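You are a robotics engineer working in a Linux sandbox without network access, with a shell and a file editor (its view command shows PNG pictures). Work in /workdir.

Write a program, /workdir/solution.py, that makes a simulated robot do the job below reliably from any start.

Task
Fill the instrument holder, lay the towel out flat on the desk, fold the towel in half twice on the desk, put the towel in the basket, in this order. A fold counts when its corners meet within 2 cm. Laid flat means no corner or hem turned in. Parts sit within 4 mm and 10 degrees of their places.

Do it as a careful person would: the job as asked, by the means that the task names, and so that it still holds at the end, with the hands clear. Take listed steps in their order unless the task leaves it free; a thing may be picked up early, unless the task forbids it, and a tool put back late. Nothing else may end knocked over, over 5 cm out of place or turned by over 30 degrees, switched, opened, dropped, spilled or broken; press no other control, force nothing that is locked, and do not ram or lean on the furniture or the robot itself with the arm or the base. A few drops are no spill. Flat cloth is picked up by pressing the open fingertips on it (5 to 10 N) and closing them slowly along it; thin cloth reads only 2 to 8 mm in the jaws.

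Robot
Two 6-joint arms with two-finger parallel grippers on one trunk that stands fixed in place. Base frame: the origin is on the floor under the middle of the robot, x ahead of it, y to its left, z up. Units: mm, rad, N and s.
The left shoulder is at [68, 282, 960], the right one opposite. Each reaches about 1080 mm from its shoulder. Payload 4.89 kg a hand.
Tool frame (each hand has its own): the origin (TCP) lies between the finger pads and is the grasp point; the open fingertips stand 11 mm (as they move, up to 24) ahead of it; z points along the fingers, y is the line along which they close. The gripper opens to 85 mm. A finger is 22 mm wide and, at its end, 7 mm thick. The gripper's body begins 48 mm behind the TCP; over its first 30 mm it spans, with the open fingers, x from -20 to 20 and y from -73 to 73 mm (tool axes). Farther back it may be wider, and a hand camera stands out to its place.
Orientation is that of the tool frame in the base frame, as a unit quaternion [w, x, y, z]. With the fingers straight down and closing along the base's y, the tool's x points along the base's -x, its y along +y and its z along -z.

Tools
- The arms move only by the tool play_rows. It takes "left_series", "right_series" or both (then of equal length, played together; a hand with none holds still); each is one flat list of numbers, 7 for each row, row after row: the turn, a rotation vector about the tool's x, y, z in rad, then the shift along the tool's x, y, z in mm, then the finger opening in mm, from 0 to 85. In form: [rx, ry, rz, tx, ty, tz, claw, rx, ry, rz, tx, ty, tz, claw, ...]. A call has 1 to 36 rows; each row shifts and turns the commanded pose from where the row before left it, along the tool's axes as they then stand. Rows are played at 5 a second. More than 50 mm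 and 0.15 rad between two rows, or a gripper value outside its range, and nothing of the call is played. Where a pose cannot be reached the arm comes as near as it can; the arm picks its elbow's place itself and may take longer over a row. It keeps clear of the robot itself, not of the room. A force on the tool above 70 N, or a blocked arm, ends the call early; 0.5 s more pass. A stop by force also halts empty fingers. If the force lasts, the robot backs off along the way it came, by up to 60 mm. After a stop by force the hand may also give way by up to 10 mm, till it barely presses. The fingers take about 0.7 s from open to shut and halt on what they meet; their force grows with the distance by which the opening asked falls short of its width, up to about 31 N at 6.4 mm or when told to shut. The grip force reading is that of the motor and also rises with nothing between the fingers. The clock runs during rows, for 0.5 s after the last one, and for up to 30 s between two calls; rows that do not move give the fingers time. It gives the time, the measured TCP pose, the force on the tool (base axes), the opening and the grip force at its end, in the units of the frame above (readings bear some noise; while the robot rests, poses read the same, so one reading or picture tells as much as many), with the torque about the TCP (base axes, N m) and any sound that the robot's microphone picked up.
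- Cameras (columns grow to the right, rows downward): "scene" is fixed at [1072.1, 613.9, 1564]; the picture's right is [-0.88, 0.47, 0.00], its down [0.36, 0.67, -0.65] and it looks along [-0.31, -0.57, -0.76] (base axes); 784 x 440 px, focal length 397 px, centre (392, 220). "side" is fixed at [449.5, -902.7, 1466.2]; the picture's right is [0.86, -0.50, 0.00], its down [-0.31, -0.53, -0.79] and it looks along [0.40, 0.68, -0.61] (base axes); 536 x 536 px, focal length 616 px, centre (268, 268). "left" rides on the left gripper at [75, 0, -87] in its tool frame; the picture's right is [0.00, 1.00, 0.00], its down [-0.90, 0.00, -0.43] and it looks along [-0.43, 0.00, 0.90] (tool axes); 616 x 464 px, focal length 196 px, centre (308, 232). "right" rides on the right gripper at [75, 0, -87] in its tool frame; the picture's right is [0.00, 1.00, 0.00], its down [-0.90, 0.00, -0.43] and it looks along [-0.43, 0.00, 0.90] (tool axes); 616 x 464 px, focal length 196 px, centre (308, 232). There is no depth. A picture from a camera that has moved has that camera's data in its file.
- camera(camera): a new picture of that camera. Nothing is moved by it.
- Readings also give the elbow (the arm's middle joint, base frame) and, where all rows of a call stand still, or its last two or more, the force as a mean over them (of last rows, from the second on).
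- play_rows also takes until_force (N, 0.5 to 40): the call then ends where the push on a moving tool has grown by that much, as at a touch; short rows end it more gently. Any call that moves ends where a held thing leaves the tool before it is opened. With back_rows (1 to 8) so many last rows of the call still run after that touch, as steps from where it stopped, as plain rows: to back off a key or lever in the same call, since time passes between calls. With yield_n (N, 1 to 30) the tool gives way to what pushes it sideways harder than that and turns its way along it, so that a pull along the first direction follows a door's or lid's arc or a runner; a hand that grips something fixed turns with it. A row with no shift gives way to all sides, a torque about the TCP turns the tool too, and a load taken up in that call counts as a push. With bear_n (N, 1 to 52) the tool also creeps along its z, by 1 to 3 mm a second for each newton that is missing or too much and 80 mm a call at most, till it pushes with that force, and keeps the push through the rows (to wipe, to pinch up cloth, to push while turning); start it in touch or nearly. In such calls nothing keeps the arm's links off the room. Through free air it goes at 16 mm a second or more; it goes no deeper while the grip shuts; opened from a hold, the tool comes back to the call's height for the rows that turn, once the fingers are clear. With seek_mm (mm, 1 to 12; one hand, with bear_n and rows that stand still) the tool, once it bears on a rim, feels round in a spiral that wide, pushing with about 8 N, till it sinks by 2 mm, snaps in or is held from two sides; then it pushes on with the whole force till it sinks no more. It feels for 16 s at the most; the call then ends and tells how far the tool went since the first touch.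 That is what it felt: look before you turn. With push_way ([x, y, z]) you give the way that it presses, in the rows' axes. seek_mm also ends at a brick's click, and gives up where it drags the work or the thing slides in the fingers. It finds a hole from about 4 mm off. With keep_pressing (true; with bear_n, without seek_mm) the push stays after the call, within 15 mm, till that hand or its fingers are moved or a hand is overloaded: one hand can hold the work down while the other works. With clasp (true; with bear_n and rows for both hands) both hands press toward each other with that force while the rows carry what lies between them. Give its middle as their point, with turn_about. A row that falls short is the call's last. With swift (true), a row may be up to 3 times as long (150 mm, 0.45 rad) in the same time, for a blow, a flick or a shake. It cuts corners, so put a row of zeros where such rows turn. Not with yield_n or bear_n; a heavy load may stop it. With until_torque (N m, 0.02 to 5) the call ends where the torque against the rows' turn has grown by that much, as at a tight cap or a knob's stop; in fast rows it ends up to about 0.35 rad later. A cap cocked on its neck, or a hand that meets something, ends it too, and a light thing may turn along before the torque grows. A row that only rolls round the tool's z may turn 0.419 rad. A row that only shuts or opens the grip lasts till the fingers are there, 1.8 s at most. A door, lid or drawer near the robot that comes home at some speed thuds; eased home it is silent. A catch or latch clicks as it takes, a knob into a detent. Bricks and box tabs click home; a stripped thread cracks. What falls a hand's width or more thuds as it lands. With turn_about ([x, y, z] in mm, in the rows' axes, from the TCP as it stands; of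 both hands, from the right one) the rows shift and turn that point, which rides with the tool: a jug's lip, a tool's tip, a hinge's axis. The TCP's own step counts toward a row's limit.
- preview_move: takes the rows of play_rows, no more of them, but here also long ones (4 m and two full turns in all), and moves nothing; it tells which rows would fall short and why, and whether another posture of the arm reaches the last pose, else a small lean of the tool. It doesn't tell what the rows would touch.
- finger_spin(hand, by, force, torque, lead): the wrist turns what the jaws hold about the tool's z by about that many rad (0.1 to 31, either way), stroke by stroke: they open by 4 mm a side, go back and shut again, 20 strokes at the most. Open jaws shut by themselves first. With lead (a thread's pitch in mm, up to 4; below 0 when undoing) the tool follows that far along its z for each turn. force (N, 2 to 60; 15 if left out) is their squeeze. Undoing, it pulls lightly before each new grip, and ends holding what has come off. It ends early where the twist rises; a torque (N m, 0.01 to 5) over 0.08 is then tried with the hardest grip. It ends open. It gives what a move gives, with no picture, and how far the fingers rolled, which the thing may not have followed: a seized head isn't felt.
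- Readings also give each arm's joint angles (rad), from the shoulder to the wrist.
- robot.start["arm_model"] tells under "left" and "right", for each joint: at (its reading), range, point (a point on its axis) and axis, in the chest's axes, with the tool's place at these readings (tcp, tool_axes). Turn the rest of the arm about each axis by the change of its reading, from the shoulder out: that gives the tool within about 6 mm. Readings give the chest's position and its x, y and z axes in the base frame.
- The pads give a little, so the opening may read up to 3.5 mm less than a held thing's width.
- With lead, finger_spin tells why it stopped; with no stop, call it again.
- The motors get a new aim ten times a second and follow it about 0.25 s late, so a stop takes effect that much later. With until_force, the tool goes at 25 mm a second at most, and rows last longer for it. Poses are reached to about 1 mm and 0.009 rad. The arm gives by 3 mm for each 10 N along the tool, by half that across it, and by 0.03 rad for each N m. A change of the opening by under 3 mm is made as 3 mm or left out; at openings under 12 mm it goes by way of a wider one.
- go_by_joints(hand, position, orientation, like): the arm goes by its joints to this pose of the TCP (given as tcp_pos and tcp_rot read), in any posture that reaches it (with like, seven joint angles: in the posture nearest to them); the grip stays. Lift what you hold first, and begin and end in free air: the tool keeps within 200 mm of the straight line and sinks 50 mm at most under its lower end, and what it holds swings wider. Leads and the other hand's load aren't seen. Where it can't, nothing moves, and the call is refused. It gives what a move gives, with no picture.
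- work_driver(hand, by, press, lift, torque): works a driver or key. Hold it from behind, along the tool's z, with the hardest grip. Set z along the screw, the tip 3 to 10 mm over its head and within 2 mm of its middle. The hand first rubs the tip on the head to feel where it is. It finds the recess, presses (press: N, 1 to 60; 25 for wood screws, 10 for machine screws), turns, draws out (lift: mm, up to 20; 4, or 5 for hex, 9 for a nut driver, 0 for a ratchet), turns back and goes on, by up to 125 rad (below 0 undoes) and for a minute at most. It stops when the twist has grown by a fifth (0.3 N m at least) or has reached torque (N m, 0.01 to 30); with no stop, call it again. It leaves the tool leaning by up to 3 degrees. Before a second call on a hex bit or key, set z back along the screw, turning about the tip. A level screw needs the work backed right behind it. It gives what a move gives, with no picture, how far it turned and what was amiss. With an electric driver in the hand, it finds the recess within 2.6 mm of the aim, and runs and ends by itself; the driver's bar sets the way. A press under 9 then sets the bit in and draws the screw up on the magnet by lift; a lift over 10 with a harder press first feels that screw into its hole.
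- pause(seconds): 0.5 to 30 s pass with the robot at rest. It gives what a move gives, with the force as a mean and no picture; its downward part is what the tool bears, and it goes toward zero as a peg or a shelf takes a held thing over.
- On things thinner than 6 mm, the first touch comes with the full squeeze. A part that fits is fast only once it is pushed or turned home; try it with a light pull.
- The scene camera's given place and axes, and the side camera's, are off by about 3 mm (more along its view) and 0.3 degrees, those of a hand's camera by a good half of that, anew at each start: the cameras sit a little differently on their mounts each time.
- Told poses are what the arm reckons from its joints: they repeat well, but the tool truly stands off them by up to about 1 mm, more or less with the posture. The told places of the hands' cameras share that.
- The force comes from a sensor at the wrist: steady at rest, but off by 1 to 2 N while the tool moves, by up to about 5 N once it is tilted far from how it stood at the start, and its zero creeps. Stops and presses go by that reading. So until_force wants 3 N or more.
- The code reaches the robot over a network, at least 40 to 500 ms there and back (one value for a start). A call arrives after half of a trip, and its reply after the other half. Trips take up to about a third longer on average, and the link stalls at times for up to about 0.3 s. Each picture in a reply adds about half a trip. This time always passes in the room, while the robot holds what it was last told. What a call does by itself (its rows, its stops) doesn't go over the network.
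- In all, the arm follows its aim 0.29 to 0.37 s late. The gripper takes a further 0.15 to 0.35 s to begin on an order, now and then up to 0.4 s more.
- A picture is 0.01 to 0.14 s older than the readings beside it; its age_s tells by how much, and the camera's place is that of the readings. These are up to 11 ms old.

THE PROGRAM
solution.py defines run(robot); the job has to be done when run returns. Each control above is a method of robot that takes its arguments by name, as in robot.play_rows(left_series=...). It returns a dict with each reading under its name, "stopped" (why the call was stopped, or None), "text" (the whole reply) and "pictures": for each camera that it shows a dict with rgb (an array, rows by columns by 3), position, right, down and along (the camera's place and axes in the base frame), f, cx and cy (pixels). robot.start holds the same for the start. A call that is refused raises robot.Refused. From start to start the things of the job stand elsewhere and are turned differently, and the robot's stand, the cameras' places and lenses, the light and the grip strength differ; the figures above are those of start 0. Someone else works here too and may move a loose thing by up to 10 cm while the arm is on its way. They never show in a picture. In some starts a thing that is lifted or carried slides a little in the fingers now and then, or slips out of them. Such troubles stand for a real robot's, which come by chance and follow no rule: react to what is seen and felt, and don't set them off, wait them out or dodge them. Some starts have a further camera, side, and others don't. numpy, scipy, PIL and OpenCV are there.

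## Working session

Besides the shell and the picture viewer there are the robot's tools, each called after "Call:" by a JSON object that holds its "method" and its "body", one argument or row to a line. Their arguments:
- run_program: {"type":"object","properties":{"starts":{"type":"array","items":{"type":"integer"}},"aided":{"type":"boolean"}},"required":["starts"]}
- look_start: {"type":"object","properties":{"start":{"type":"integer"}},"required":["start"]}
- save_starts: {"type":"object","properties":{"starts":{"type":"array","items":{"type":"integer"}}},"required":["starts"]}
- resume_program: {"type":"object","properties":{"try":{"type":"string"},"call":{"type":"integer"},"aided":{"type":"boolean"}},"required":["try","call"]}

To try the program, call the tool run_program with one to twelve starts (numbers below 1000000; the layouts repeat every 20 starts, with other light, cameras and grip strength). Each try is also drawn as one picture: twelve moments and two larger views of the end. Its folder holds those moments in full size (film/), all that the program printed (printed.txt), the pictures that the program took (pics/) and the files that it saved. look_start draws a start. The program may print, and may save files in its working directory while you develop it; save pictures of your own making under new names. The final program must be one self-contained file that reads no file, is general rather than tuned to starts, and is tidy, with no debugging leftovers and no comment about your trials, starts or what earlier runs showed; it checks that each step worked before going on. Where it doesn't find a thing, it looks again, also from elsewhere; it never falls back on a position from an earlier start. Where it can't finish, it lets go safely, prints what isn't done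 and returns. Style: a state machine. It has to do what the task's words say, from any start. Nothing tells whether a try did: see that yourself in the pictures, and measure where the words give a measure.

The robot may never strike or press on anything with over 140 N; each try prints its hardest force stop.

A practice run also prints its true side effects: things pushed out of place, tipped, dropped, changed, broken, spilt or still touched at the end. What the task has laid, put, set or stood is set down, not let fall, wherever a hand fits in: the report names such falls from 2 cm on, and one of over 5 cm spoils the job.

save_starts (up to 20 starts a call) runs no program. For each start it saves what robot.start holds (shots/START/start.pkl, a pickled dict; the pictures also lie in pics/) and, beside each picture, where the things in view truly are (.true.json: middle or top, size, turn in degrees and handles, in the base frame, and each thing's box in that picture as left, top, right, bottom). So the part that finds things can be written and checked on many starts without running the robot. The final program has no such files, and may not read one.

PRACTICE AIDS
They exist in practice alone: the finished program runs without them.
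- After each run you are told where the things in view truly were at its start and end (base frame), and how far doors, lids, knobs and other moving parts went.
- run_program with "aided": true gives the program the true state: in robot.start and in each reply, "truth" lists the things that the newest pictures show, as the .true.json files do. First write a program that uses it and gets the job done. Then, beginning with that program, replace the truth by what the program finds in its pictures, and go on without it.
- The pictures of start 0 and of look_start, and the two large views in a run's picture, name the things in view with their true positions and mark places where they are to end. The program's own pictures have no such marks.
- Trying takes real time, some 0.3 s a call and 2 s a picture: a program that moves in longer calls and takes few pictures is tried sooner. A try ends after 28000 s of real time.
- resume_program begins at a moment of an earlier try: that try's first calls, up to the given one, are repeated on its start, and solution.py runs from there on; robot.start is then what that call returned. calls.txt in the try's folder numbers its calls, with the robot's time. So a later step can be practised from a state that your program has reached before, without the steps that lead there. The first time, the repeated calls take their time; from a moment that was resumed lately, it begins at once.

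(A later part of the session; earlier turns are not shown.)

Call:
{"method": "run_program", "body": {
  "starts": [240,241,242,243,244,245,246,247,248,249,250,256]
}}

```text
start 240: the program ran to its end; ended at 795 s after 355 calls; force stops 0; side effects: none; picture: runs/044_start240/film.png
truly, at the start (base frame, mm): instrument holder middle [930.0, 225.0, 751.0], turned 172.0 degrees; tone block middle [628.0, 213.0, 758.0], turned -99.0 degrees; cowbell middle [707.0, 308.0, 755.0], turned -95.0 degrees; pitch pipe middle [725.0, 194.0, 752.0], turned 58.0 degrees; hand bell middle [730.0, 91.0, 786.0], turned 91.0 degrees; tube shaker middle [863.0, 63.0, 775.0], turned 53.0 degrees; tube shaker middle [701.0, -33.0, 775.0], turned -143.0 degrees; towel middle [820.0, -117.0, 762.0], its own corners [[878.0, -130.0, 743.0], [927.0, -27.0, 747.0], [822.0, -31.0, 746.0], [679.0, -220.0, 743.0]], 23% lying open; desk top [940.0, -100.0, 740.0], turned -90.0 degrees; basket top [790.0, -470.0, 744.0], turned -90.0 degrees; basket middle [790.0, -470.0, 760.0], turned -90.0 degrees
truly, at the end (base frame, mm): instrument holder middle [930.0, 225.0, 751.0], turned 172.0 degrees; tone block middle [960.0, 157.0, 764.0], turned 172.0 degrees; cowbell middle [992.0, 276.0, 761.0], turned 172.0 degrees; pitch pipe middle [881.0, 290.0, 758.0], turned 80.0 degrees; hand bell middle [953.0, 218.0, 792.0], turned -158.0 degrees; tube shaker middle [855.0, 168.0, 781.0], turned 60.0 degrees; tube shaker middle [864.0, 230.0, 781.0], turned -62.0 degrees; towel middle [794.0, -467.0, 757.0], its own corners [[680.0, -406.0, 765.0], [677.0, -407.0, 748.0], [681.0, -403.0, 752.0], [680.0, -400.0, 758.0]], 26% lying open; desk top [940.0, -100.0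, 740.0], turned -90.0 degrees; basket top [790.0, -470.0, 744.0], turned -90.0 degrees; basket middle [790.0, -470.0, 760.0], turned -90.0 degrees
Done: the holder is filled and the folded towel lies in the basket.

start 241: the program ran to its end; ended at 746 s after 326 calls; force stops 0; side effects: none; picture: runs/044_start241/film.png
truly, at the start (base frame, mm): instrument holder middle [903.0, 259.0, 751.0], turned -82.0 degrees; tone block middle [662.0, 372.0, 758.0], turned -89.0 degrees; cowbell middle [740.0, 400.0, 755.0], turned 86.0 degrees; pitch pipe middle [710.0, 158.0, 752.0], turned -119.0 degrees; hand bell middle [786.0, -9.0, 786.0], turned 29.0 degrees; tube shaker middle [749.0, 314.0, 775.0], turned 97.0 degrees; tube shaker middle [624.0, 52.0, 775.0], turned -138.0 degrees; towel middle [778.0, -102.0, 763.0], its own corners [[838.0, -114.0, 743.0], [882.0, -15.0, 754.0], [761.0, -6.0, 762.0], [628.0, -220.0, 751.0]], 23% lying open; desk top [940.0, -100.0, 740.0], turned -90.0 degrees; basket top [790.0, -470.0, 744.0], turned -90.0 degrees
truly, at the end (base frame, mm): instrument holder middle [903.0, 259.0, 751.0], turned -82.0 degrees; tone block middle [960.0, 307.0, 764.0], turned 98.0 degrees; cowbell middle [838.0, 306.0, 761.0], turned -82.0 degrees; pitch pipe middle [852.0, 196.0, 758.0], turned -109.0 degrees; hand bell middle [902.0, 286.0, 792.0], turned 37.0 degrees; tube shaker middle [976.0, 203.0, 781.0], turned 91.0 degrees; tube shaker middle [917.0, 194.0, 781.0], turned -130.0 degrees; towel middle [795.0, -470.0, 757.0], its own corners [[682.0, -409.0, 767.0], [678.0, -410.0, 748.0], [680.0, -407.0, 754.0], [683.0, -404.0, 760.0]], 26% lying open; desk top [940.0, -100.0, 740.0], turned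 -90.0 degrees; basket top [790.0, -470.0, 744.0], turned -90.0 degrees; basket middle [790.0, -470.0, 760.0], turned -90.0 degrees
pick part: the tone block is not where it was
check flat: the towel does not lie flat
Done: the holder is filled and the folded towel lies in the basket.

start 242: the program ran to its end; ended at 787 s after 333 calls; force stops 0; side effects: none; picture: runs/044_start242/film.png
truly, at the start (base frame, mm): instrument holder middle [890.0, 189.0, 751.0], turned -85.0 degrees; tone block middle [707.0, 405.0, 758.0], turned 105.0 degrees; cowbell middle [736.0, 293.0, 755.0], turned -86.0 degrees; pitch pipe middle [707.0, 209.0, 752.0], turned -89.0 degrees; hand bell middle [672.0, 116.0, 786.0], turned -66.0 degrees; tube shaker middle [643.0, -18.0, 775.0], turned 133.0 degrees; tube shaker middle [640.0, 188.0, 775.0], turned -72.0 degrees; towel middle [822.0, -140.0, 763.0], its own corners [[884.0, -141.0, 743.0], [906.0, -32.0, 747.0], [804.0, -53.0, 747.0], [694.0, -279.0, 747.0]], 24% lying open; desk top [940.0, -100.0, 740.0], turned -90.0 degrees; basket top [790.0, -470.0, 744.0], turned -90.0 degrees; basket middle [790.0, -470.0, 760.0], turned -90.0 degrees
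truly, at the end (base frame, mm): instrument holder middle [890.0, 189.0, 751.0], turned -85.0 degrees; tone block middle [948.0, 235.0, 764.0], turned 95.0 degrees; cowbell middle [825.0, 238.0, 761.0], turned -85.0 degrees; pitch pipe middle [836.0, 128.0, 758.0], turned -99.0 degrees; hand bell middle [890.0, 215.0, 792.0], turned -60.0 degrees; tube shaker middle [901.0, 124.0, 781.0], turned 154.0 degrees; tube shaker middle [962.0, 129.0, 781.0], turned -67.0 degrees; towel middle [795.0, -466.0, 756.0], its own corners [[687.0, -402.0, 760.0], [681.0, -397.0, 753.0], [677.0, -405.0, 747.0], [685.0, -406.0, 765.0]], 27% lying open; desk top [940.0, -100.0, 740.0], turned -90.0 degrees; basket top [790.0, -470.0, 744.0], turned -90.0 degrees; basket middle [790.0, -470.0, 760.0], turned -90.0 degrees
take tail: the left hand cannot get at the towel
check flat: the towel does not lie flat
Done: the holder is filled and the folded towel lies in the basket.

start 243: the program ran to its end; ended at 689 s after 328 calls; force stops 0; side effects: none; picture: runs/044_start243/film.png
truly, at the start (base frame, mm): instrument holder middle [925.0, 287.0, 751.0], turned -86.0 degrees; tone block middle [659.0, 267.0, 758.0], turned -108.0 degrees; cowbell middle [753.0, 386.0, 755.0], turned 134.0 degrees; pitch pipe middle [862.0, 100.0, 752.0], turned 142.0 degrees; hand bell middle [643.0, -83.0, 786.0], turned 28.0 degrees; tube shaker middle [661.0, 166.0, 775.0], turned 170.0 degrees; tube shaker middle [649.0, 77.0, 775.0], turned -165.0 degrees; towel middle [803.0, -158.0, 762.0], its own corners [[861.0, -176.0, 743.0], [916.0, -77.0, 749.0], [807.0, -72.0, 748.0], [652.0, -269.0, 755.0]], 23% lying open; desk top [940.0, -100.0, 740.0],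 turned -90.0 degrees; basket top [790.0, -470.0, 744.0], turned -90.0 degrees; basket middle [790.0, -470.0, 760.0], turned -90.0 degrees
truly, at the end (base frame, mm): instrument holder middle [925.0, 287.0, 751.0], turned -86.0 degrees; tone block middle [984.0, 331.0, 764.0], turned -86.0 degrees; cowbell middle [862.0, 337.0, 761.0], turned -86.0 degrees; pitch pipe middle [870.0, 227.0, 758.0], turned 145.0 degrees; hand bell middle [926.0, 313.0, 792.0], turned 62.0 degrees; tube shaker middle [994.0, 225.0, 781.0], turned 174.0 degrees; tube shaker middle [933.0, 221.0, 781.0], turned -162.0 degrees; towel middle [793.0, -467.0, 756.0], its own corners [[682.0, -397.0, 752.0], [681.0, -403.0, 764.0], [682.0, -409.0, 769.0], [680.0, -400.0, 747.0]], 26% lying open; desk top [940.0, -100.0, 740.0], turned -90.0 degrees; basket top [790.0, -470.0, 744.0], turned -90.0 degrees; basket middle [790.0, -470.0, 760.0], turned -90.0 degrees
pick part: the cowbell is not where it was
Done: the holder is filled and the folded towel lies in the basket.

start 244: the program ran to its end; ended at 673 s after 282 calls; force stops 0; side effects: none; picture: runs/044_start244/film.png
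truly, at the start (base frame, mm): instrument holder middle [907.0, 286.0, 751.0], turned -176.0 degrees; tone block middle [641.0, 316.0, 758.0], turned 58.0 degrees; cowbell middle [686.0, 427.0, 755.0], turned -21.0 degrees; pitch pipe middle [668.0, 10.0, 752.0], turned -129.0 degrees; hand bell middle [743.0, 310.0, 786.0], turned 60.0 degrees; tube shaker middle [665.0, 190.0, 775.0], turned -69.0 degrees; tube shaker middle [808.0, 81.0, 775.0], turned 58.0 degrees; towel middle [830.0, -46.0, 763.0], its own corners [[890.0, -51.0, 743.0], [927.0, 52.0, 748.0], [817.0, 44.0, 748.0], [684.0, -167.0, 747.0]], 23% lying open; desk top [940.0, -50.0, 740.0], turned -90.0 degrees; basket top [790.0, -420.0, 744.0], turned -90.0 degrees
truly, at the end (base frame, mm): instrument holder middle [907.0, 286.0, 751.0], turned -176.0 degrees; tone block middle [950.0, 227.0, 764.0], turned 4.0 degrees; cowbell middle [957.0, 349.0, 761.0], turned -176.0 degrees; pitch pipe middle [846.0, 340.0, 758.0], turned -95.0 degrees; hand bell middle [932.0, 284.0, 792.0], turned 64.0 degrees; tube shaker middle [841.0, 277.0, 781.0], turned -110.0 degrees; tube shaker middle [845.0, 216.0, 781.0], turned 62.0 degrees; towel middle [796.0, -420.0, 756.0], its own corners [[683.0, -354.0, 752.0], [683.0, -353.0, 764.0], [683.0, -360.0, 768.0], [682.0, -359.0, 747.0]], 26% lying open; desk top [940.0, -50.0, 740.0], turned -90.0 degrees; basket top [790.0, -420.0, 744.0], turned -90.0 degrees; basket middle [790.0, -420.0, 760.0], turned -90.0 degrees
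Done: the holder is filled and the folded towel lies in the basket.

start 245: the program ran to its end; ended at 1364 s after 544 calls; force stops 0; side effects: none; picture: runs/044_start245/film.png
truly, at the start (base frame, mm): instrument holder middle [911.0, 122.0, 751.0], turned -168.0 degrees; tone block middle [703.0, 413.0, 758.0], turned -99.0 degrees; cowbell middle [912.0, 375.0, 755.0], turned -4.0 degrees; pitch pipe middle [709.0, 20.0, 752.0], turned 80.0 degrees; hand bell middle [973.0, 298.0, 786.0], turned 164.0 degrees; tube shaker middle [662.0, 182.0, 775.0], turned 10.0 degrees; tube shaker middle [728.0, 156.0, 775.0], turned 31.0 degrees; towel middle [796.0, -204.0, 763.0], its own corners [[859.0, -195.0, 743.0], [865.0, -86.0, 748.0], [770.0, -117.0, 748.0], [682.0, -358.0, 748.0]], 24% lying open; desk top [940.0, -100.0, 740.0], turned -90.0 degrees; basket top [790.0, -470.0, 744.0], turned -90.0 degrees; basket middle [790.0, -470.0, 760.0], turned -90.0 degrees
truly, at the end (base frame, mm): instrument holder middle [911.0, 122.0, 751.0], turned -168.0 degrees; tone block middle [962.0, 69.0, 764.0], turned -168.0 degrees; cowbell middle [952.0, 190.0, 761.0], turned -168.0 degrees; pitch pipe middle [843.0, 167.0, 758.0], turned 94.0 degrees; hand bell middle [936.0, 123.0, 792.0], turned 161.0 degrees; tube shaker middle [847.0, 104.0, 781.0], turned -56.0 degrees; tube shaker middle [861.0, 43.0, 781.0], turned 27.0 degrees; towel middle [792.0, -464.0, 756.0], its own corners [[678.0, -409.0, 766.0], [676.0, -401.0, 747.0], [678.0, -396.0, 754.0], [679.0, -402.0, 761.0]], 26% lying open; desk top [940.0, -100.0, 740.0], turned -90.0 degrees; basket top [790.0, -470.0, 744.0], turned -90.0 degrees; basket middle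 [790.0, -470.0, 760.0], turned -90.0 degrees
place part: a move ended early: stopped in row 7 (left hand): the held thing left the tool; the commanded pose is now the measured one
place part: the tube shaker has turned in the fingers
check flat: the towel does not lie flat
check flat: the towel does not lie flat
check flat: the towel does not lie flat
Done: the holder is filled and the folded towel lies in the basket.

start 246: the program ran to its end; ended at 748 s after 329 calls; force stops 0; side effects: none; picture: runs/044_start246/film.png
truly, at the start (base frame, mm): instrument holder middle [908.0, 353.0, 751.0], turned 17.0 degrees; tone block middle [703.0, 458.0, 758.0], turned -16.0 degrees; cowbell middle [732.0, 333.0, 755.0], turned -97.0 degrees; pitch pipe middle [852.0, 105.0, 752.0], turned 155.0 degrees; hand bell middle [734.0, 156.0, 786.0], turned 105.0 degrees; tube shaker middle [647.0, 198.0, 775.0], turned 69.0 degrees; tube shaker middle [664.0, 104.0, 775.0], turned 94.0 degrees; towel middle [769.0, -125.0, 764.0], its own corners [[826.0, -143.0, 743.0], [880.0, -45.0, 749.0], [773.0, -32.0, 746.0], [612.0, -227.0, 757.0]], 24% lying open; desk top [940.0, -50.0, 740.0], turned -90.0 degrees; basket top [790.0, -420.0, 744.0], turned -90.0 degrees; basket middle [790.0, -420.0, 760.0], turned -90.0 degrees
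truly, at the end (base frame, mm): instrument holder middle [908.0, 353.0, 751.0], turned 17.0 degrees; tone block middle [850.0, 400.0, 764.0], turned 17.0 degrees; cowbell middle [874.0, 280.0, 761.0], turned 17.0 degrees; pitch pipe middle [979.0, 314.0, 758.0], turned -82.0 degrees; hand bell middle [883.0, 348.0, 792.0], turned 122.0 degrees; tube shaker middle [952.0, 436.0, 781.0], turned 86.0 degrees; tube shaker middle [969.0, 376.0, 781.0], turned 70.0 degrees; towel middle [798.0, -412.0, 756.0], its own corners [[682.0, -359.0, 767.0], [679.0, -354.0, 748.0], [682.0, -350.0, 753.0], [682.0, -353.0, 761.0]], 26% lying open; desk top [940.0, -50.0, 740.0], turned -90.0 degrees; basket top [790.0, -420.0, 744.0], turned -90.0 degrees; basket middle [790.0, -420.0, 760.0], turned -90.0 degrees
Done: the holder is filled and the folded towel lies in the basket.

start 247: the program ran to its end; ended at 724 s after 325 calls; force stops 0; side effects: none; picture: runs/044_start247/film.png
truly, at the start (base frame, mm): instrument holder middle [917.0, 154.0, 751.0], turned 101.0 degrees; tone block middle [822.0, 385.0, 758.0], turned -103.0 degrees; cowbell middle [723.0, 271.0, 755.0], turned -91.0 degrees; pitch pipe middle [732.0, 470.0, 752.0], turned 60.0 degrees; hand bell middle [647.0, 171.0, 786.0], turned 178.0 degrees; tube shaker middle [683.0, -22.0, 775.0], turned -113.0 degrees; tube shaker middle [782.0, -11.0, 775.0], turned -102.0 degrees; towel middle [818.0, -188.0, 763.0], its own corners [[870.0, -219.0, 743.0], [944.0, -136.0, 746.0], [847.0, -103.0, 746.0], [655.0, -239.0, 782.0]], 23% lying open; desk top [940.0, -100.0, 740.0], turned -90.0 degrees; basket top [790.0, -470.0, 744.0], turned -90.0 degrees; basket middle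 [790.0, -470.0, 760.0], turned -90.0 degrees
truly, at the end (base frame, mm): instrument holder middle [917.0, 154.0, 751.0], turned 101.0 degrees; tone block middle [862.0, 103.0, 764.0], turned 101.0 degrees; cowbell middle [985.0, 110.0, 761.0], turned 101.0 degrees; pitch pipe middle [963.0, 220.0, 758.0], turned 146.0 degrees; hand bell middle [917.0, 128.0, 792.0], turned -172.0 degrees; tube shaker middle [902.0, 219.0, 781.0], turned -85.0 degrees; tube shaker middle [840.0, 207.0, 781.0], turned -90.0 degrees; towel middle [798.0, -467.0, 756.0], its own corners [[678.0, -421.0, 764.0], [684.0, -401.0, 747.0], [689.0, -397.0, 751.0], [684.0, -411.0, 760.0]], 27% lying open; desk top [940.0, -100.0, 740.0], turned -90.0 degrees; basket top [790.0, -470.0, 744.0], turned -90.0 degrees; basket middle [790.0, -470.0, 760.0], turned -90.0 degrees
place part: a move ended early: stopped in row 6 (left hand): the held thing left the tool; the commanded pose is now the measured one
Done: the holder is filled and the folded towel lies in the basket.

start 248: the program ran to its end; ended at 564 s after 261 calls; force stops 0; side effects: none; picture: runs/044_start248/film.png
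truly, at the start (base frame, mm): instrument holder middle [918.0, 191.0, 751.0], turned 110.0 degrees; tone block middle [644.0, 302.0, 758.0], turned 86.0 degrees; cowbell middle [817.0, 432.0, 755.0], turned -76.0 degrees; pitch pipe middle [711.0, 159.0, 752.0], turned 148.0 degrees; hand bell middle [695.0, -45.0, 786.0], turned -36.0 degrees; tube shaker middle [726.0, 286.0, 775.0], turned 65.0 degrees; tube shaker middle [721.0, 61.0, 775.0], turned -135.0 degrees; towel middle [833.0, -146.0, 764.0], its own corners [[897.0, -139.0, 743.0], [902.0, -29.0, 748.0], [796.0, -63.0, 743.0], [720.0, -301.0, 748.0]], 24% lying open; desk top [940.0, -100.0, 740.0], turned -90.0 degrees; basket top [790.0, -470.0, 744.0], turned -90.0 degrees; basket middle [790.0, -470.0, 760.0], turned -90.0 degrees
truly, at the end (base frame, mm): instrument holder middle [918.0, 191.0, 751.0], turned 110.0 degrees; tone block middle [872.0, 133.0, 764.0], turned 110.0 degrees; cowbell middle [992.0, 161.0, 761.0], turned 110.0 degrees; pitch pipe middle [952.0, 263.0, 758.0], turned -176.0 degrees; hand bell middle [924.0, 167.0, 792.0], turned -16.0 degrees; tube shaker middle [833.0, 232.0, 781.0], turned 54.0 degrees; tube shaker middle [891.0, 252.0, 781.0], turned -115.0 degrees; towel middle [794.0, -466.0, 756.0], its own corners [[679.0, -408.0, 747.0], [679.0, -410.0, 773.0], [680.0, -400.0, 760.0], [680.0, -402.0, 753.0]], 26% lying open; desk top [940.0, -100.0, 740.0], turned -90.0 degrees; basket top [790.0, -470.0, 744.0], turned -90.0 degrees; basket middle [790.0, -470.0, 760.0], turned -90.0 degrees
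Done: the holder is filled and the folded towel lies in the basket.

start 249: the program ran to its end; ended at 716 s after 277 calls; force stops 0; side effects: none; picture: runs/044_start249/film.png
truly, at the start (base frame, mm): instrument holder middle [893.0, 347.0, 751.0], turned -87.0 degrees; tone block middle [674.0, 417.0, 758.0], turned -163.0 degrees; cowbell middle [738.0, 328.0, 755.0], turned -95.0 degrees; pitch pipe middle [656.0, 127.0, 752.0], turned -58.0 degrees; hand bell middle [763.0, 134.0, 786.0], turned -127.0 degrees; tube shaker middle [681.0, -30.0, 775.0], turned -99.0 degrees; tube shaker middle [934.0, 51.0, 775.0], turned 54.0 degrees; towel middle [867.0, -138.0, 764.0], its own corners [[922.0, -160.0, 743.0], [985.0, -66.0, 754.0], [875.0, -47.0, 747.0], [715.0, -222.0, 779.0]], 23% lying open; desk top [940.0, -100.0, 740.0], turned -90.0 degrees; basket top [790.0, -470.0, 744.0], turned -90.0 degrees; basket middle [790.0, -470.0, 760.0], turned -90.0 degrees
truly, at the end (base frame, mm): instrument holder middle [893.0, 347.0, 751.0], turned -87.0 degrees; tone block middle [954.0, 390.0, 764.0], turned -87.0 degrees; cowbell middle [830.0, 398.0, 761.0], turned -87.0 degrees; pitch pipe middle [837.0, 287.0, 758.0], turned -41.0 degrees; hand bell middle [894.0, 362.0, 797.0], turned -115.0 degrees; tube shaker middle [901.0, 281.0, 781.0], turned -66.0 degrees; tube shaker middle [963.0, 285.0, 781.0], turned 72.0 degrees; towel middle [867.0, -138.0, 764.0], its own corners [[922.0, -160.0, 743.0], [985.0, -66.0, 754.0], [875.0, -47.0, 747.0], [715.0, -222.0, 779.0]], 23% lying open; desk top [940.0, -100.0, 740.0], turned -90.0 degrees; basket top [790.0, -470.0, 744.0], turned -90.0 degrees; leaflet middle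 [1139.0, 201.0, 873.0], turned -98.0 degrees; basket middle [790.0, -470.0, 760.0], turned -90.0 degrees
pick part: the tone block is not where it was
place part: the hand bell rests on the rim of its pocket
check holder: not found: hand bell
check holder: not found: hand bell
pick part: the fingers met something on the way to the hand bell
check holder: not found: hand bell
check holder: not found: hand bell
check holder: not found: hand bell
pick part: the hand bell is not where it was
check holder: not found: hand bell
check holder: not found: hand bell
check holder: not found: hand bell
Gave up at 'check holder'. Not done: fill the holder; lay the towel flat and fold it twice; put the towel in the basket; check it all once more.

start 250: the program ran to its end; ended at 619 s after 284 calls; force stops 0; side effects: none; picture: runs/044_start250/film.png
truly, at the start (base frame, mm): instrument holder middle [919.0, 296.0, 751.0], turned 0.0 degrees; tone block middle [654.0, 326.0, 758.0], turned -88.0 degrees; cowbell middle [746.0, 462.0, 755.0], turned -171.0 degrees; pitch pipe middle [747.0, 148.0, 752.0], turned -108.0 degrees; hand bell middle [874.0, 78.0, 786.0], turned 58.0 degrees; tube shaker middle [671.0, 184.0, 775.0], turned 18.0 degrees; tube shaker middle [644.0, 83.0, 775.0], turned -31.0 degrees; towel middle [855.0, -108.0, 764.0], its own corners [[917.0, -99.0, 743.0], [919.0, 10.0, 746.0], [822.0, -23.0, 745.0], [752.0, -265.0, 747.0]], 24% lying open; basket top [790.0, -420.0, 744.0], turned -90.0 degrees; basket middle [790.0, -420.0, 760.0], turned -90.0 degrees
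truly, at the end (base frame, mm): instrument holder middle [919.0, 296.0, 751.0], turned 0.0 degrees; tone block middle [879.0, 359.0, 764.0], turned 180.0 degrees; cowbell middle [864.0, 239.0, 761.0], turned -1.0 degrees; pitch pipe middle [974.0, 238.0, 758.0], turned -94.0 degrees; hand bell middle [894.0, 299.0, 792.0], turned 73.0 degrees; tube shaker middle [986.0, 362.0, 781.0], turned 152.0 degrees; tube shaker middle [985.0, 299.0, 781.0], turned 28.0 degrees; towel middle [793.0, -418.0, 756.0], its own corners [[681.0, -349.0, 752.0], [681.0, -352.0, 761.0], [676.0, -365.0, 765.0], [679.0, -351.0, 747.0]], 27% lying open; desk top [940.0, -50.0, 740.0], turned -90.0 degrees; basket top [790.0, -420.0, 744.0], turned -90.0 degrees; basket middle [790.0, -420.0, 760.0], turned -90.0 degrees
Done: the holder is filled and the folded towel lies in the basket.

start 256: the program ran to its end; ended at 1006 s after 397 calls; force stops 0; side effects: none; picture: runs/044_start256/film.png
truly, at the start (base frame, mm): instrument holder middle [915.0, 157.0, 751.0], turned -71.0 degrees; tone block middle [702.0, 301.0, 758.0], turned 101.0 degrees; cowbell middle [646.0, 163.0, 755.0], turned 109.0 degrees; pitch pipe middle [693.0, -8.0, 752.0], turned -96.0 degrees; hand bell middle [740.0, 113.0, 786.0], turned -73.0 degrees; tube shaker middle [721.0, 188.0, 775.0], turned 117.0 degrees; tube shaker middle [641.0, 69.0, 775.0], turned -55.0 degrees; towel middle [822.0, -154.0, 763.0], its own corners [[882.0, -155.0, 743.0], [904.0, -48.0, 747.0], [806.0, -62.0, 747.0], [685.0, -286.0, 772.0]], 24% lying open; desk top [940.0, -100.0, 740.0], turned -90.0 degrees; basket top [790.0, -470.0, 744.0], turned -90.0 degrees; basket middle [790.0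, -470.0, 760.0], turned -90.0 degrees
truly, at the end (base frame, mm): instrument holder middle [915.0, 157.0, 751.0], turned -71.0 degrees; tone block middle [961.0, 215.0, 764.0], turned -71.0 degrees; cowbell middle [842.0, 189.0, 761.0], turned -71.0 degrees; pitch pipe middle [877.0, 85.0, 758.0], turned -76.0 degrees; hand bell middle [909.0, 182.0, 792.0], turned -69.0 degrees; tube shaker middle [998.0, 116.0, 781.0], turned 121.0 degrees; tube shaker middle [939.0, 96.0, 781.0], turned -52.0 degrees; towel middle [795.0, -466.0, 756.0], its own corners [[683.0, -406.0, 762.0], [688.0, -396.0, 756.0], [679.0, -402.0, 747.0], [679.0, -410.0, 766.0]], 26% lying open; desk top [940.0, -100.0, 740.0], turned -90.0 degrees; basket top [790.0, -470.0, 744.0], turned -90.0 degrees; basket middle [790.0, -470.0, 760.0], turned -90.0 degrees
take tail: the left hand cannot get at the towel
check flat: the towel does not lie flat
Done: the holder is filled and the folded towel lies in the basket.
```

```bash
cd /workdir
cat src/50_holder.py src/45_desk.py
```

```text
# ------------------------------------------------------------------- filling the holder

class Grasp:
    """The hand's pose in the part's frame, and the part's turns at which it is taken and seated.

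    Without a turn for the seat, the grasp only serves to bring the part to a handier place.
    """

    def __init__(self, hold, width, opening, taken=np.eye(4), seated=None):
        self.hold, self.width, self.opening, self.taken, self.seated = hold, width, opening, taken, seated


class HolderWork:
    """The states in which the left hand sets the instruments into the holder."""
    # Offsets along the tool's x and y at which a pocket is tried, from the middle outwards.
    search = [(0, 0), (0, 0), (1.8, 0), (-1.8, 0), (0, 1.6), (0, -1.6), (3.4, 0), (-3.4, 0), (0, 0)]
    depth = Holder.foam - Holder.floor

    def __init__(self, rig, desk):
        self.rig, self.desk, self.arm = rig, desk, rig.arms["left"]
        self.number = self.kind = self.grasp = None
        self.gripped = self.held = None  # the part's pose in the tool frame when it was taken, and now
        self.slip = np.zeros(3)          # how it has slid since: down, sideways and round
        self.rest = None                 # a pose in which it would rest on the desk
        self.felt = set()                # numbers of the parts felt to stand on their pocket's floor

    def within_reach(self, place, hold):
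        """The hand's pose for a part at this place; at the limit of reach the part tilts a little."""
        return self.arm.leaned(place @ hold, 5, pivot=place[:3, 3] + 8 * UP, most=0.2)

    def ease(self, place, hold, hand, space):
        """A score for holding a part so: it wants reach and room, and little turn of the wrist."""
        goal = place @ hold
        spare, roll, lowest = self.arm.posture(goal)
        if spare < -40 or goal[2, 2] > -0.45 or not self.arm.reaches(self.within_reach(place, hold), 4):
            return -1e3
        points = apply(goal, hand)
        return (space.room(points, 12) - 0.5 * abs(roll) - 10 * abs(goal[2, 1]) + 0.3 * min(spare - 12, 0)
                + min(points[:, 2].min() - self.desk.z, 0) + 0.1 * min(lowest - self.desk.z - 170, 0))

    def fetches(self, part, space):
        """Scores and grasps, across it or end to end, for a toppled part that cannot be set up at once."""
        kind = part.kind
        ways = [(kind.tip_level + 6, kind.grips[0][2]), (kind.shape.height / 2, kind.shape.height)] * 2
        for quarter, (level, width) in enumerate(ways):
            if part.place[2, 2] < 0.7 and width < OPEN - 10:
                spot, opening = apply(part.place, level * UP), min(OPEN, width + 20)
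                above = pose(spot, pointing(heading(part.place[:, 2]) + quarter * np.pi / 2))
                goal = self.arm.leaned(above @ pose((6 - fingertip(width)) * UP), pivot=spot)
                grasp = Grasp(inverse(part.place) @ goal, width, opening)
                yield self.ease(part.place, grasp.hold, hand_points(opening), space) - 22, grasp

    def plan(self, part):
        """The grasp with the most room both at the part and at its pocket."""
        desk, kind = self.desk, part.kind
        ends = ((part.place, Space(desk.things(but=[part.place]))),
                (Holder.seat(desk.holder, self.number), Space(desk.things(but=[part.place, desk.holder]))))
        best = max([(-100, None), *self.fetches(part, ends[0][1])], key=lambda option: option[0])
        for lean in sorted(np.arange(-0.9, 0.91, 0.15), key=abs):
            if best[0] > 11 - 8 * abs(lean):
                break
            for (yaw, along, width), gap in itertools.product(kind.grips, (24, 12)):
                level = kind.tip_level + 6 * np.cos(lean) + 11 * abs(np.sin(lean))
                hold = pose((along, 0, level), pointing(yaw, lean)) @ pose((0, 0, 6 - fingertip(width)))
                scores = np.array([[self.ease(place @ spin, hold, hand, space) for spin in kind.turns]
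                                   for (place, space), more in zip(ends, (gap, 10))
                                   for hand in [hand_points(min(OPEN, width + more))]])
                score = scores.max(1).min() - 8 * abs(lean) + 0.25 * (gap - 24) - 0.3 * along
                if score > best[0]:
                    best = score, Grasp(hold, width, min(OPEN, width + gap),
                                        *(kind.turns[index] for index in scores.argmax(1)))
        if best[1] is None:
            raise Setback("the %s is out of reach" % kind.name)
        LOG("plan", kind.name, best[0], "lean", np.degrees(np.arccos(-0.999999 * best[1].hold[2, 2])), best[1].width, best[1].opening)  #DBG
        return best[1]

    def refit(self, part):
        """Update the part's pose from a new picture; returns the hand's pose for taking it."""
        place, agreement = fit_pose([self.rig.look("left")], part.kind.shape, part.place,
                                    np.multiply(part.freedom, (1, 1, 0.2, 0.1, 0.1, 0.6)))
        LOG("refit", part.kind.name, (place - part.place)[:2, 3], agreement, "err", ERR(part.kind, place))  #DBG
        if agreement < 0.5:
            raise Setback("the %s is not where it was" % part.kind.name)
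        part.place = place
        goal = place @ self.grasp.taken @ self.grasp.hold
        lowest = apply(goal, hand_points(self.grasp.width))[:, 2].min()
        return shifted(goal, UP * max(self.desk.z + 2 - lowest, 0))

    def pick(self, _):
        """State: take the next part in the order of the card."""
        rig, desk = self.rig, self.desk
        wanted = [(number, part) for number, kind in enumerate(Holder.kinds) if number not in desk.filled
                  for part in desk.loose if part.kind is kind]
        if not wanted:
            return "check holder"
        # A part that lies on the holder goes first, as it may cover a pocket.
        self.number, part = min(wanted, key=lambda pair: (
            not pair[1].freedom[2], pair[0], dist(pair[1].middle, desk.holder[:3, 3])))
        self.kind, self.held = part.kind, None
        self.grasp = grasp = self.plan(part)
        rig.claw["left"] = grasp.opening
        goal = part.place @ grasp.taken @ grasp.hold
        rig.travel({"left": at_height(goal, desk.z + 145)}, desk.z + 145)
        goal = self.refit(part)
        if rig.go("left", at_height(goal, desk.z + 135), goal, until_force=8, still=1):
            raise Setback("the fingers met something on the way to the %s" % part.kind.name)
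        rig.go("left", self.refit(part))
        rig.jaws(["left"], grasp.width - 4, rows=2)
        rig.jaws(["left"], 0.0)
        if not -5 < rig.width("left") - grasp.width < 4:
            raise Setback("the jaws did not close on the %s" % part.kind.name)
        seen, planned = inverse(rig.tool("left")) @ part.place @ grasp.taken, inverse(grasp.hold)
        self.gripped = pose((seen[0, 3], planned[1, 3], seen[2, 3]), planned)  # the jaws centre and square it
        self.held, self.slip = self.gripped, np.zeros(3)
        desk.loose.remove(part)
        if grasp.seated is None:  # it is most easily set up when it lies across the arm's reach
            rests = [pose(part.place[:3, 3], upright((0, 0), 0, yaw - heading(part.place[:, 2])) @ part.place)
                     for yaw in (1.7, -2.3)]
            self.rest = min(rests, key=lambda rest: abs(self.arm.posture(rest @ grasp.hold)[1]))
            return "put part aside"
        self.rest = at_height(desk.holder, desk.z) @ grasp.seated
        return "place part"

    def over_pocket(self, height):
        """The hand's pose with the held part's foot so high over the floor of its pocket."""
        seat, hold = Holder.seat(self.desk.holder, self.number) @ self.grasp.seated, inverse(self.held)
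        return self.within_reach(seat, hold) @ self.held @ pose(height * UP) @ hold

    def carry(self, goal):
        """Take the held part to the goal slowly and low, round the other things where it can."""
        rig, desk = self.rig, self.desk
        load = np.vstack([hand_points(self.grasp.width), apply(self.held, self.kind.shape.points[::3])])
        space = Space(desk.things() + desk.heap)
        start, middle = rig.route("left", goal, 0)[:2]
        may_slide = self.kind.shape.height - self.kind.tip_level - 3 - self.slip[0]
        best = (np.inf, None)
        for aside in [(0, 0), *circle(60, 8), *circle(130, 8)]:
            via = shifted(middle, at(aside, 0.0))
            if np.any(aside) and (via[0, 3] < desk.edge + 50 or not self.arm.reaches(via)):
                continue
            way = [blend(a, b, share) for a, b in ((start, via), (via, goal))
                   for share in np.linspace(0, 1, 4 + int(dist(a[:3, 3], b[:3, 3]) / 24))[:-1]] + [goal]
            points = [apply(station, load) for station in way]
            heights = [station[2, 3] + max(space.lift(cloud, 10, max(may_slide, 17)),
                                           desk.z + 25 - cloud[:, 2].min())
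                       for station, cloud in zip(way, points)]
            heights = ndimage.maximum_filter1d(heights, 3)
            cost = sum(heights - goal[2, 3] + 20)
            if cost < best[0]:
                best = cost, [at_height(station, z) for station, z in zip(way, heights)]
        rig.go("left", shifted(start, 8 * UP), *best[1], goal, step=26, still=1)

    def aim(self):
        """Look at the holder and at the held part, which may have slid; tells if the holder has moved."""
        view, before = self.rig.look("left"), self.desk.holder
        pads, down = pose(UP * (fingertip(self.grasp.width) - 8)), -view.tool[2, :3]
        in_camera = inverse(view.camera) @ view.tool

        def slid(numbers):
            return pads @ nudge([*(numbers[0] * down + (numbers[1], 0, 0)), 0, numbers[2], 0]) @ inverse(pads)

        def fit(guess):
            found, agreement = align(
                [view], self.kind.shape, lambda three, _: in_camera @ slid(three + guess) @ self.gripped,
                (1.5, 0.25, 0.01), reaches=(10, 8, 6, 4, 3, 2, 2))
            return agreement - abs(guess - self.slip) @ (0.012, 0.03, 0), tuple(found + guess)

        agreement, numbers = fit(self.slip)
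        if agreement < 0.66:  # the rim of a round pocket would pass for a round part that slid sideways
            sideways = (0, 4, -4) if len(self.kind.turns) < ROUND else (0,)
            agreement, numbers = max(map(fit, itertools.product(range(0, 25, 5), sideways, (0,))))
        LOG("in hand", self.kind.name, np.multiply(numbers, (1, 1, 57.3)), agreement, "foot", (slid(numbers) @ self.gripped - self.held)[:3, 3], "err", ERR(self.kind, view.tool @ self.held), ERR(self.kind, view.tool @ slid(numbers) @ self.gripped))  #DBG
        if agreement > 0.45:
            self.slip = np.maximum(numbers, (-1, -5, -1))
            self.held = slid(self.slip) @ self.gripped
        view.free *= 1 - view.shadow(apply(view.tool @ self.held, self.kind.shape.corners), grow=3)
        self.desk.find_holder([view])
        if agreement < 0.3:
            self.held = slid((15, 0, 0)) @ self.gripped
            raise Setback("the %s has turned in the fingers" % self.kind.name)
        return dist(before[:3, 3], self.desk.holder[:3, 3]) > 5

    def place(self, _):
        """State: carry the part over its pocket, lower it by feel and let go once it sits."""
        rig = self.rig
        for _ in range(3):
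            self.carry(self.over_pocket(self.depth + 14))
            if not self.aim():
                break
        rim = self.depth  # a part that has slid down in the fingers meets rim and floor sooner
        for offset in self.search:
            aside = at(self.over_pocket(0)[:2, :2] @ offset, 0.0)
            rig.go("left", shifted(self.over_pocket(self.depth + 4), aside), step=8, until_force=5, still=1)
            rig.go("left", shifted(self.over_pocket(-2), aside), step=2, until_force=4)
            above = rig.where("left")[2] - self.over_pocket(0)[2, 3]
            LOG("insert", self.kind.name, offset, above, rig.force("left"))  #DBG
            if rig.width("left") < self.grasp.width - 7:
                raise Setback("the %s slipped out of the fingers" % self.kind.name)
            if above < max(9.5, rim - 8):
                break
            rim = max(rim, above)
            rig.go("left", self.over_pocket(self.depth + 12), step=8, still=1)
            self.aim()
        else:
            raise Setback("the %s does not go into its pocket" % self.kind.name)
        rig.jaws(["left"], min(OPEN, self.grasp.width + 10), still=2)
        rig.go("left", shifted(rig.tool("left"), 35 * UP), step=15)
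        if above < 2.5 and self.slip[0] < 3:
            self.felt.add(self.number)
        if not self.is_home(self.number):
            raise Setback("the %s rests on the rim of its pocket" % self.kind.name)
        self.desk.filled.add(self.number)
        return "pick part"

    def is_home(self, number):
        """Unless it is known, touch the part's top to tell; a part that stands proud is eased in."""
        if number in self.felt:
            return True
        rig, space, hand = self.rig, Space(self.desk.things()), hand_points(0)
        top = apply(Holder.seat(self.desk.holder, number), UP * Holder.kinds[number].shape.height)
        options = [self.arm.leaned(pose(top + fingertip(0) * UP, pointing(yaw)), 8, pivot=top)
                   for yaw in np.arange(-2.4, 1.7, 0.4)]
        goal = max(options, key=lambda option: space.room(apply(option, hand[hand[:, 2] < 0]), 15)
                   - np.linalg.norm(rotvec(inverse(option) @ rig.tool("left"))))
        goal = shifted(goal, (top[2] - apply(goal, hand)[:, 2].min()) * UP)
        rig.claw["left"] = 0.0
        rig.travel({"left": shifted(goal, 18 * UP)}, self.desk.z + 140)
        touched = rig.go("left", shifted(goal, -6 * UP), step=3, until_force=4)
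        LOG("proud", number, rig.where("left")[2] - goal[2, 3], "room", space.room(apply(goal, hand[hand[:, 2] < 0])))  #DBG
        if rig.where("left")[2] - goal[2, 3] > 3.5:
            rig.go("left", *(shifted(rig.tool("left"), at(aside, 0.0)) for aside in [*circle(4, 12), (0, 0)]),
                   still=5, bear_n=5)
            LOG("proud after easing", number, rig.where("left")[2] - goal[2, 3])  #DBG
        if touched and abs(rig.where("left")[2] - goal[2, 3]) <= 3.5:
            self.felt.add(number)
        rig.go("left", shifted(goal, 35 * UP), step=15)
        return number in self.felt

    def put_aside(self, _):
        """State: take a held part to a free spot of the desk, where it can be grasped afresh."""
        if self.rig.holds("left") and self.held is not None:
            spot = at(self.desk.free_spot(self.rig.where("left")), self.rest[2, 3] + 25)
            self.carry(pose(spot, self.rest) @ inverse(self.held))
        return "set part down"

    def let_go(self, _):
        """State: set down what the hand holds, and lift the hand clear."""
        rig = self.rig
        if rig.claw["left"] == 0:  # a part that got away may have knocked the others
            self.felt.clear()
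        if rig.holds("left"):
            rig.go("left", at_height(rig.tool("left"), self.desk.z + 15), step=5, until_force=5)
        rig.jaws(["left"], min(OPEN, rig.width("left") + 14), still=2)
        rig.go("left", at_height(rig.tool("left"), max(rig.where("left")[2], self.desk.z + 160)))
        return "check holder"

    def check(self, attempt):
        """State: see which pockets hold their part, and where the other parts are."""
        desk = self.desk
        views = desk.sweep(attempt)
        desk.find_holder(views)
        near = desk.circle_holder((1.3, -1.3))
        desk.find_holder(near)
        desk.filled = {number for number in range(len(Holder.kinds))
                       if seated(views[1:2] + near, desk.holder, number)}
        desk.find_parts(views + near, strays=True)
        if len(desk.filled) == len(Holder.kinds):
            desk.filled = set(filter(self.is_home, desk.filled))
            desk.find_parts(views + near, strays=True)
        missing = [kind.name for number, kind in enumerate(Holder.kinds) if number not in desk.filled]
        if missing and not desk.loose:
            raise Setback("not found: " + ", ".join(missing))
        return "pick part" if missing else "review"
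# ------------------------------------------------------------ what is known of the desk

class Desk:
    """The desk and the places of the things on it, as last seen."""

    def __init__(self, rig):
        self.rig = rig
        self.z = 740.0  # any desk's usual height, until this one has been felt
        self.edge = self.holder = self.basket = None
        self.loose = []      # the parts outside their pockets
        self.heap = []       # the crumpled towel, as a thing
        self.filled = set()  # numbers of the pockets that hold their part

    def things(self, but=()):
        """Corner points of the convex pieces of all that stands on the desk."""
        placed = [(part.kind.shape, part.place) for part in self.loose]
        placed += [(Holder.kinds[number].shape, Holder.seat(self.holder, number)) for number in self.filled]
        placed += [(Holder.shape, self.holder), (Basket.walls, self.basket)]
        return [apply(place, piece) for shape, place in placed
                if place is not None and all(place is not other for other in but) for piece in shape.pieces]

    def free_spot(self, near):
        """A place with room all round, well within the left hand's reach."""
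        spots = Grid((self.edge + 90, -50), (self.edge + 250, 450), 15).xy.reshape(-1, 2)
        room = np.min([outside(spots, hull_of(thing)) for thing in self.things() + self.heap], 0)
        return spots[(np.minimum(room, 100) - 0.05 * dist(spots, near)).argmax()]

    def sweep(self, attempt=0):
        """Pictures from high above the left half of the desk; each attempt sees it from elsewhere."""
        x, z, yaw = ((800, 1000, 0.0), (780, 1060, -0.6), (820, 1030, 0.6))[attempt % 3]
        views = []
        for y in sorted((420, 200, -20), reverse=bool(self.rig.where("left")[1] > 200)):
            self.rig.claw["left"] = OPEN
            self.rig.travel({"left": pose((x, y, z), pointing(yaw))}, self.z + 180)
            views.append(self.rig.look("left"))
        return views

    def circle_holder(self, yaws):
        """Close pictures of the holder from these sides."""
        rig, views = self.rig, []
        rig.claw["left"] = OPEN
        for yaw in yaws:
            above = at(self.holder[:2, 3] + 35 * towards(yaw) - (35, 0), self.z + 160)
            rig.travel({"left": rig.arms["left"].leaned(pose(above, pointing(yaw)))}, self.z + 160)
            views.append(rig.look("left"))
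        return views

    def find_holder(self, views, spread=(6, 6, 0, 0, 0, 0.1)):
        """Update the holder's pose; search the whole desk if it is not where it was."""
        model = Holder(self.filled)
        agreement = 0
        if self.holder is not None:
            place, agreement = fit_pose(views, model, self.holder, spread)
        if agreement < 0.5:
            guess = spot_holder(views, LEFT_HALF, self.z, self.filled)
            place, agreement = fit_pose(views, model, guess, spread)
        LOG("holder", place[:3, 3], np.degrees(heading(place[:, 0])), agreement)  #DBG
        if agreement < 0.4:
            raise Setback("the holder is not in view")
        self.holder = place

    def find_basket(self, views):
        place, agreement = spot_basket(views, RIGHT_HALF, self.z)
        LOG("basket", place[:3, 3], np.degrees(heading(place[:, 0])), agreement)  #DBG
        if agreement < 0.4:
            raise Setback("the basket is not in view")
        self.basket = place

    def find_parts(self, views, strays=False):
        """Update the loose parts, and the bulk of the towel, which they are to be carried clear of."""
        self.loose = spot_parts(views, LEFT_HALF, self.holder, self.filled, strays)
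        red = LEFT_HALF.colour(views, "towel", self.z + 20) > 0.8
        red &= outside(LEFT_HALF.xy, footprint(self.holder, box_outline(*Holder.size))) > 0
        bulk = LEFT_HALF.xy[ndimage.binary_erosion(red, iterations=6)]
        self.heap = [at(bulk, self.z + 55)] if len(bulk) > 100 else []

    def feel_height(self, views):
        """Touch a bare spot of the desk with the shut fingers."""
        rig = self.rig
        bare = ndimage.binary_closing(LEFT_HALF.colour(views, "desk", self.z) > 0.8, iterations=1)
        for thing in self.things():
            bare &= outside(LEFT_HALF.xy, hull_of(thing)) > 10
        room = np.minimum(ndimage.distance_transform_edt(bare) * LEFT_HALF.step, 70)
        room[dist(LEFT_HALF.xy, rig.arms["left"].base) > 870] = 0
        spot = LEFT_HALF.xy.reshape(-1, 2)[(room - 0.02 * dist(LEFT_HALF.xy, self.holder[:3, 3])).argmax()]
        space, hand, spot = Space(self.things()), hand_points(0), at(spot, self.z + fingertip(0))
        goal = max((pose(spot, pointing(yaw)) for yaw in (0, 0.8, -0.8, 1.6, -1.6)),
                   key=lambda option: space.room(apply(option, hand)))
        rig.claw["left"] = 0.0
        rig.travel({"left": shifted(goal, 30 * UP)}, self.z + 180)
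        if not rig.go("left", shifted(goal, -20 * UP), step=3, until_force=4):
            raise Setback("the desk was not felt")
        rig.rest()
        z = rig.where("left")[2] - fingertip(0)
        LOG("touch", spot, "seen z", self.z, "felt", z, rig.force("left"))  #DBG
        rig.go("left", at_height(goal, self.z + 160))
        if abs(z - self.z) > 15:
            raise Setback("something other than the desk was felt")
        self.z, self.holder = z, at_height(self.holder, z)

    def survey(self, attempt):
        """State: find the holder and the desk's height, and how the left camera sits on its mount."""
        rig = self.rig
        views = self.sweep(attempt)
        self.find_holder(views, (6, 6, 10, 0, 0, 0.1))
        self.z = self.holder[2, 3]
        self.find_parts(views)
        self.feel_height(views)
        near = self.circle_holder((1.5, 0, -1.5, -2.6))
        mount, holder, agreement = calibrate(views[1:2] + near, self.holder)
        LOG("calibrated", mount[:3, 3], holder[:3, 3], agreement)  #DBG
        if agreement < 0.7:
            raise Setback("the pictures of the holder do not agree")
        rig.mount["left"], self.holder = mount, holder
        for view in views:
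            view.camera = view.told @ mount
        self.edge = spot_edge(views, self.z)
        self.find_parts(views)
        LOG("edge", self.edge)  #DBG
        return "pick part"
```

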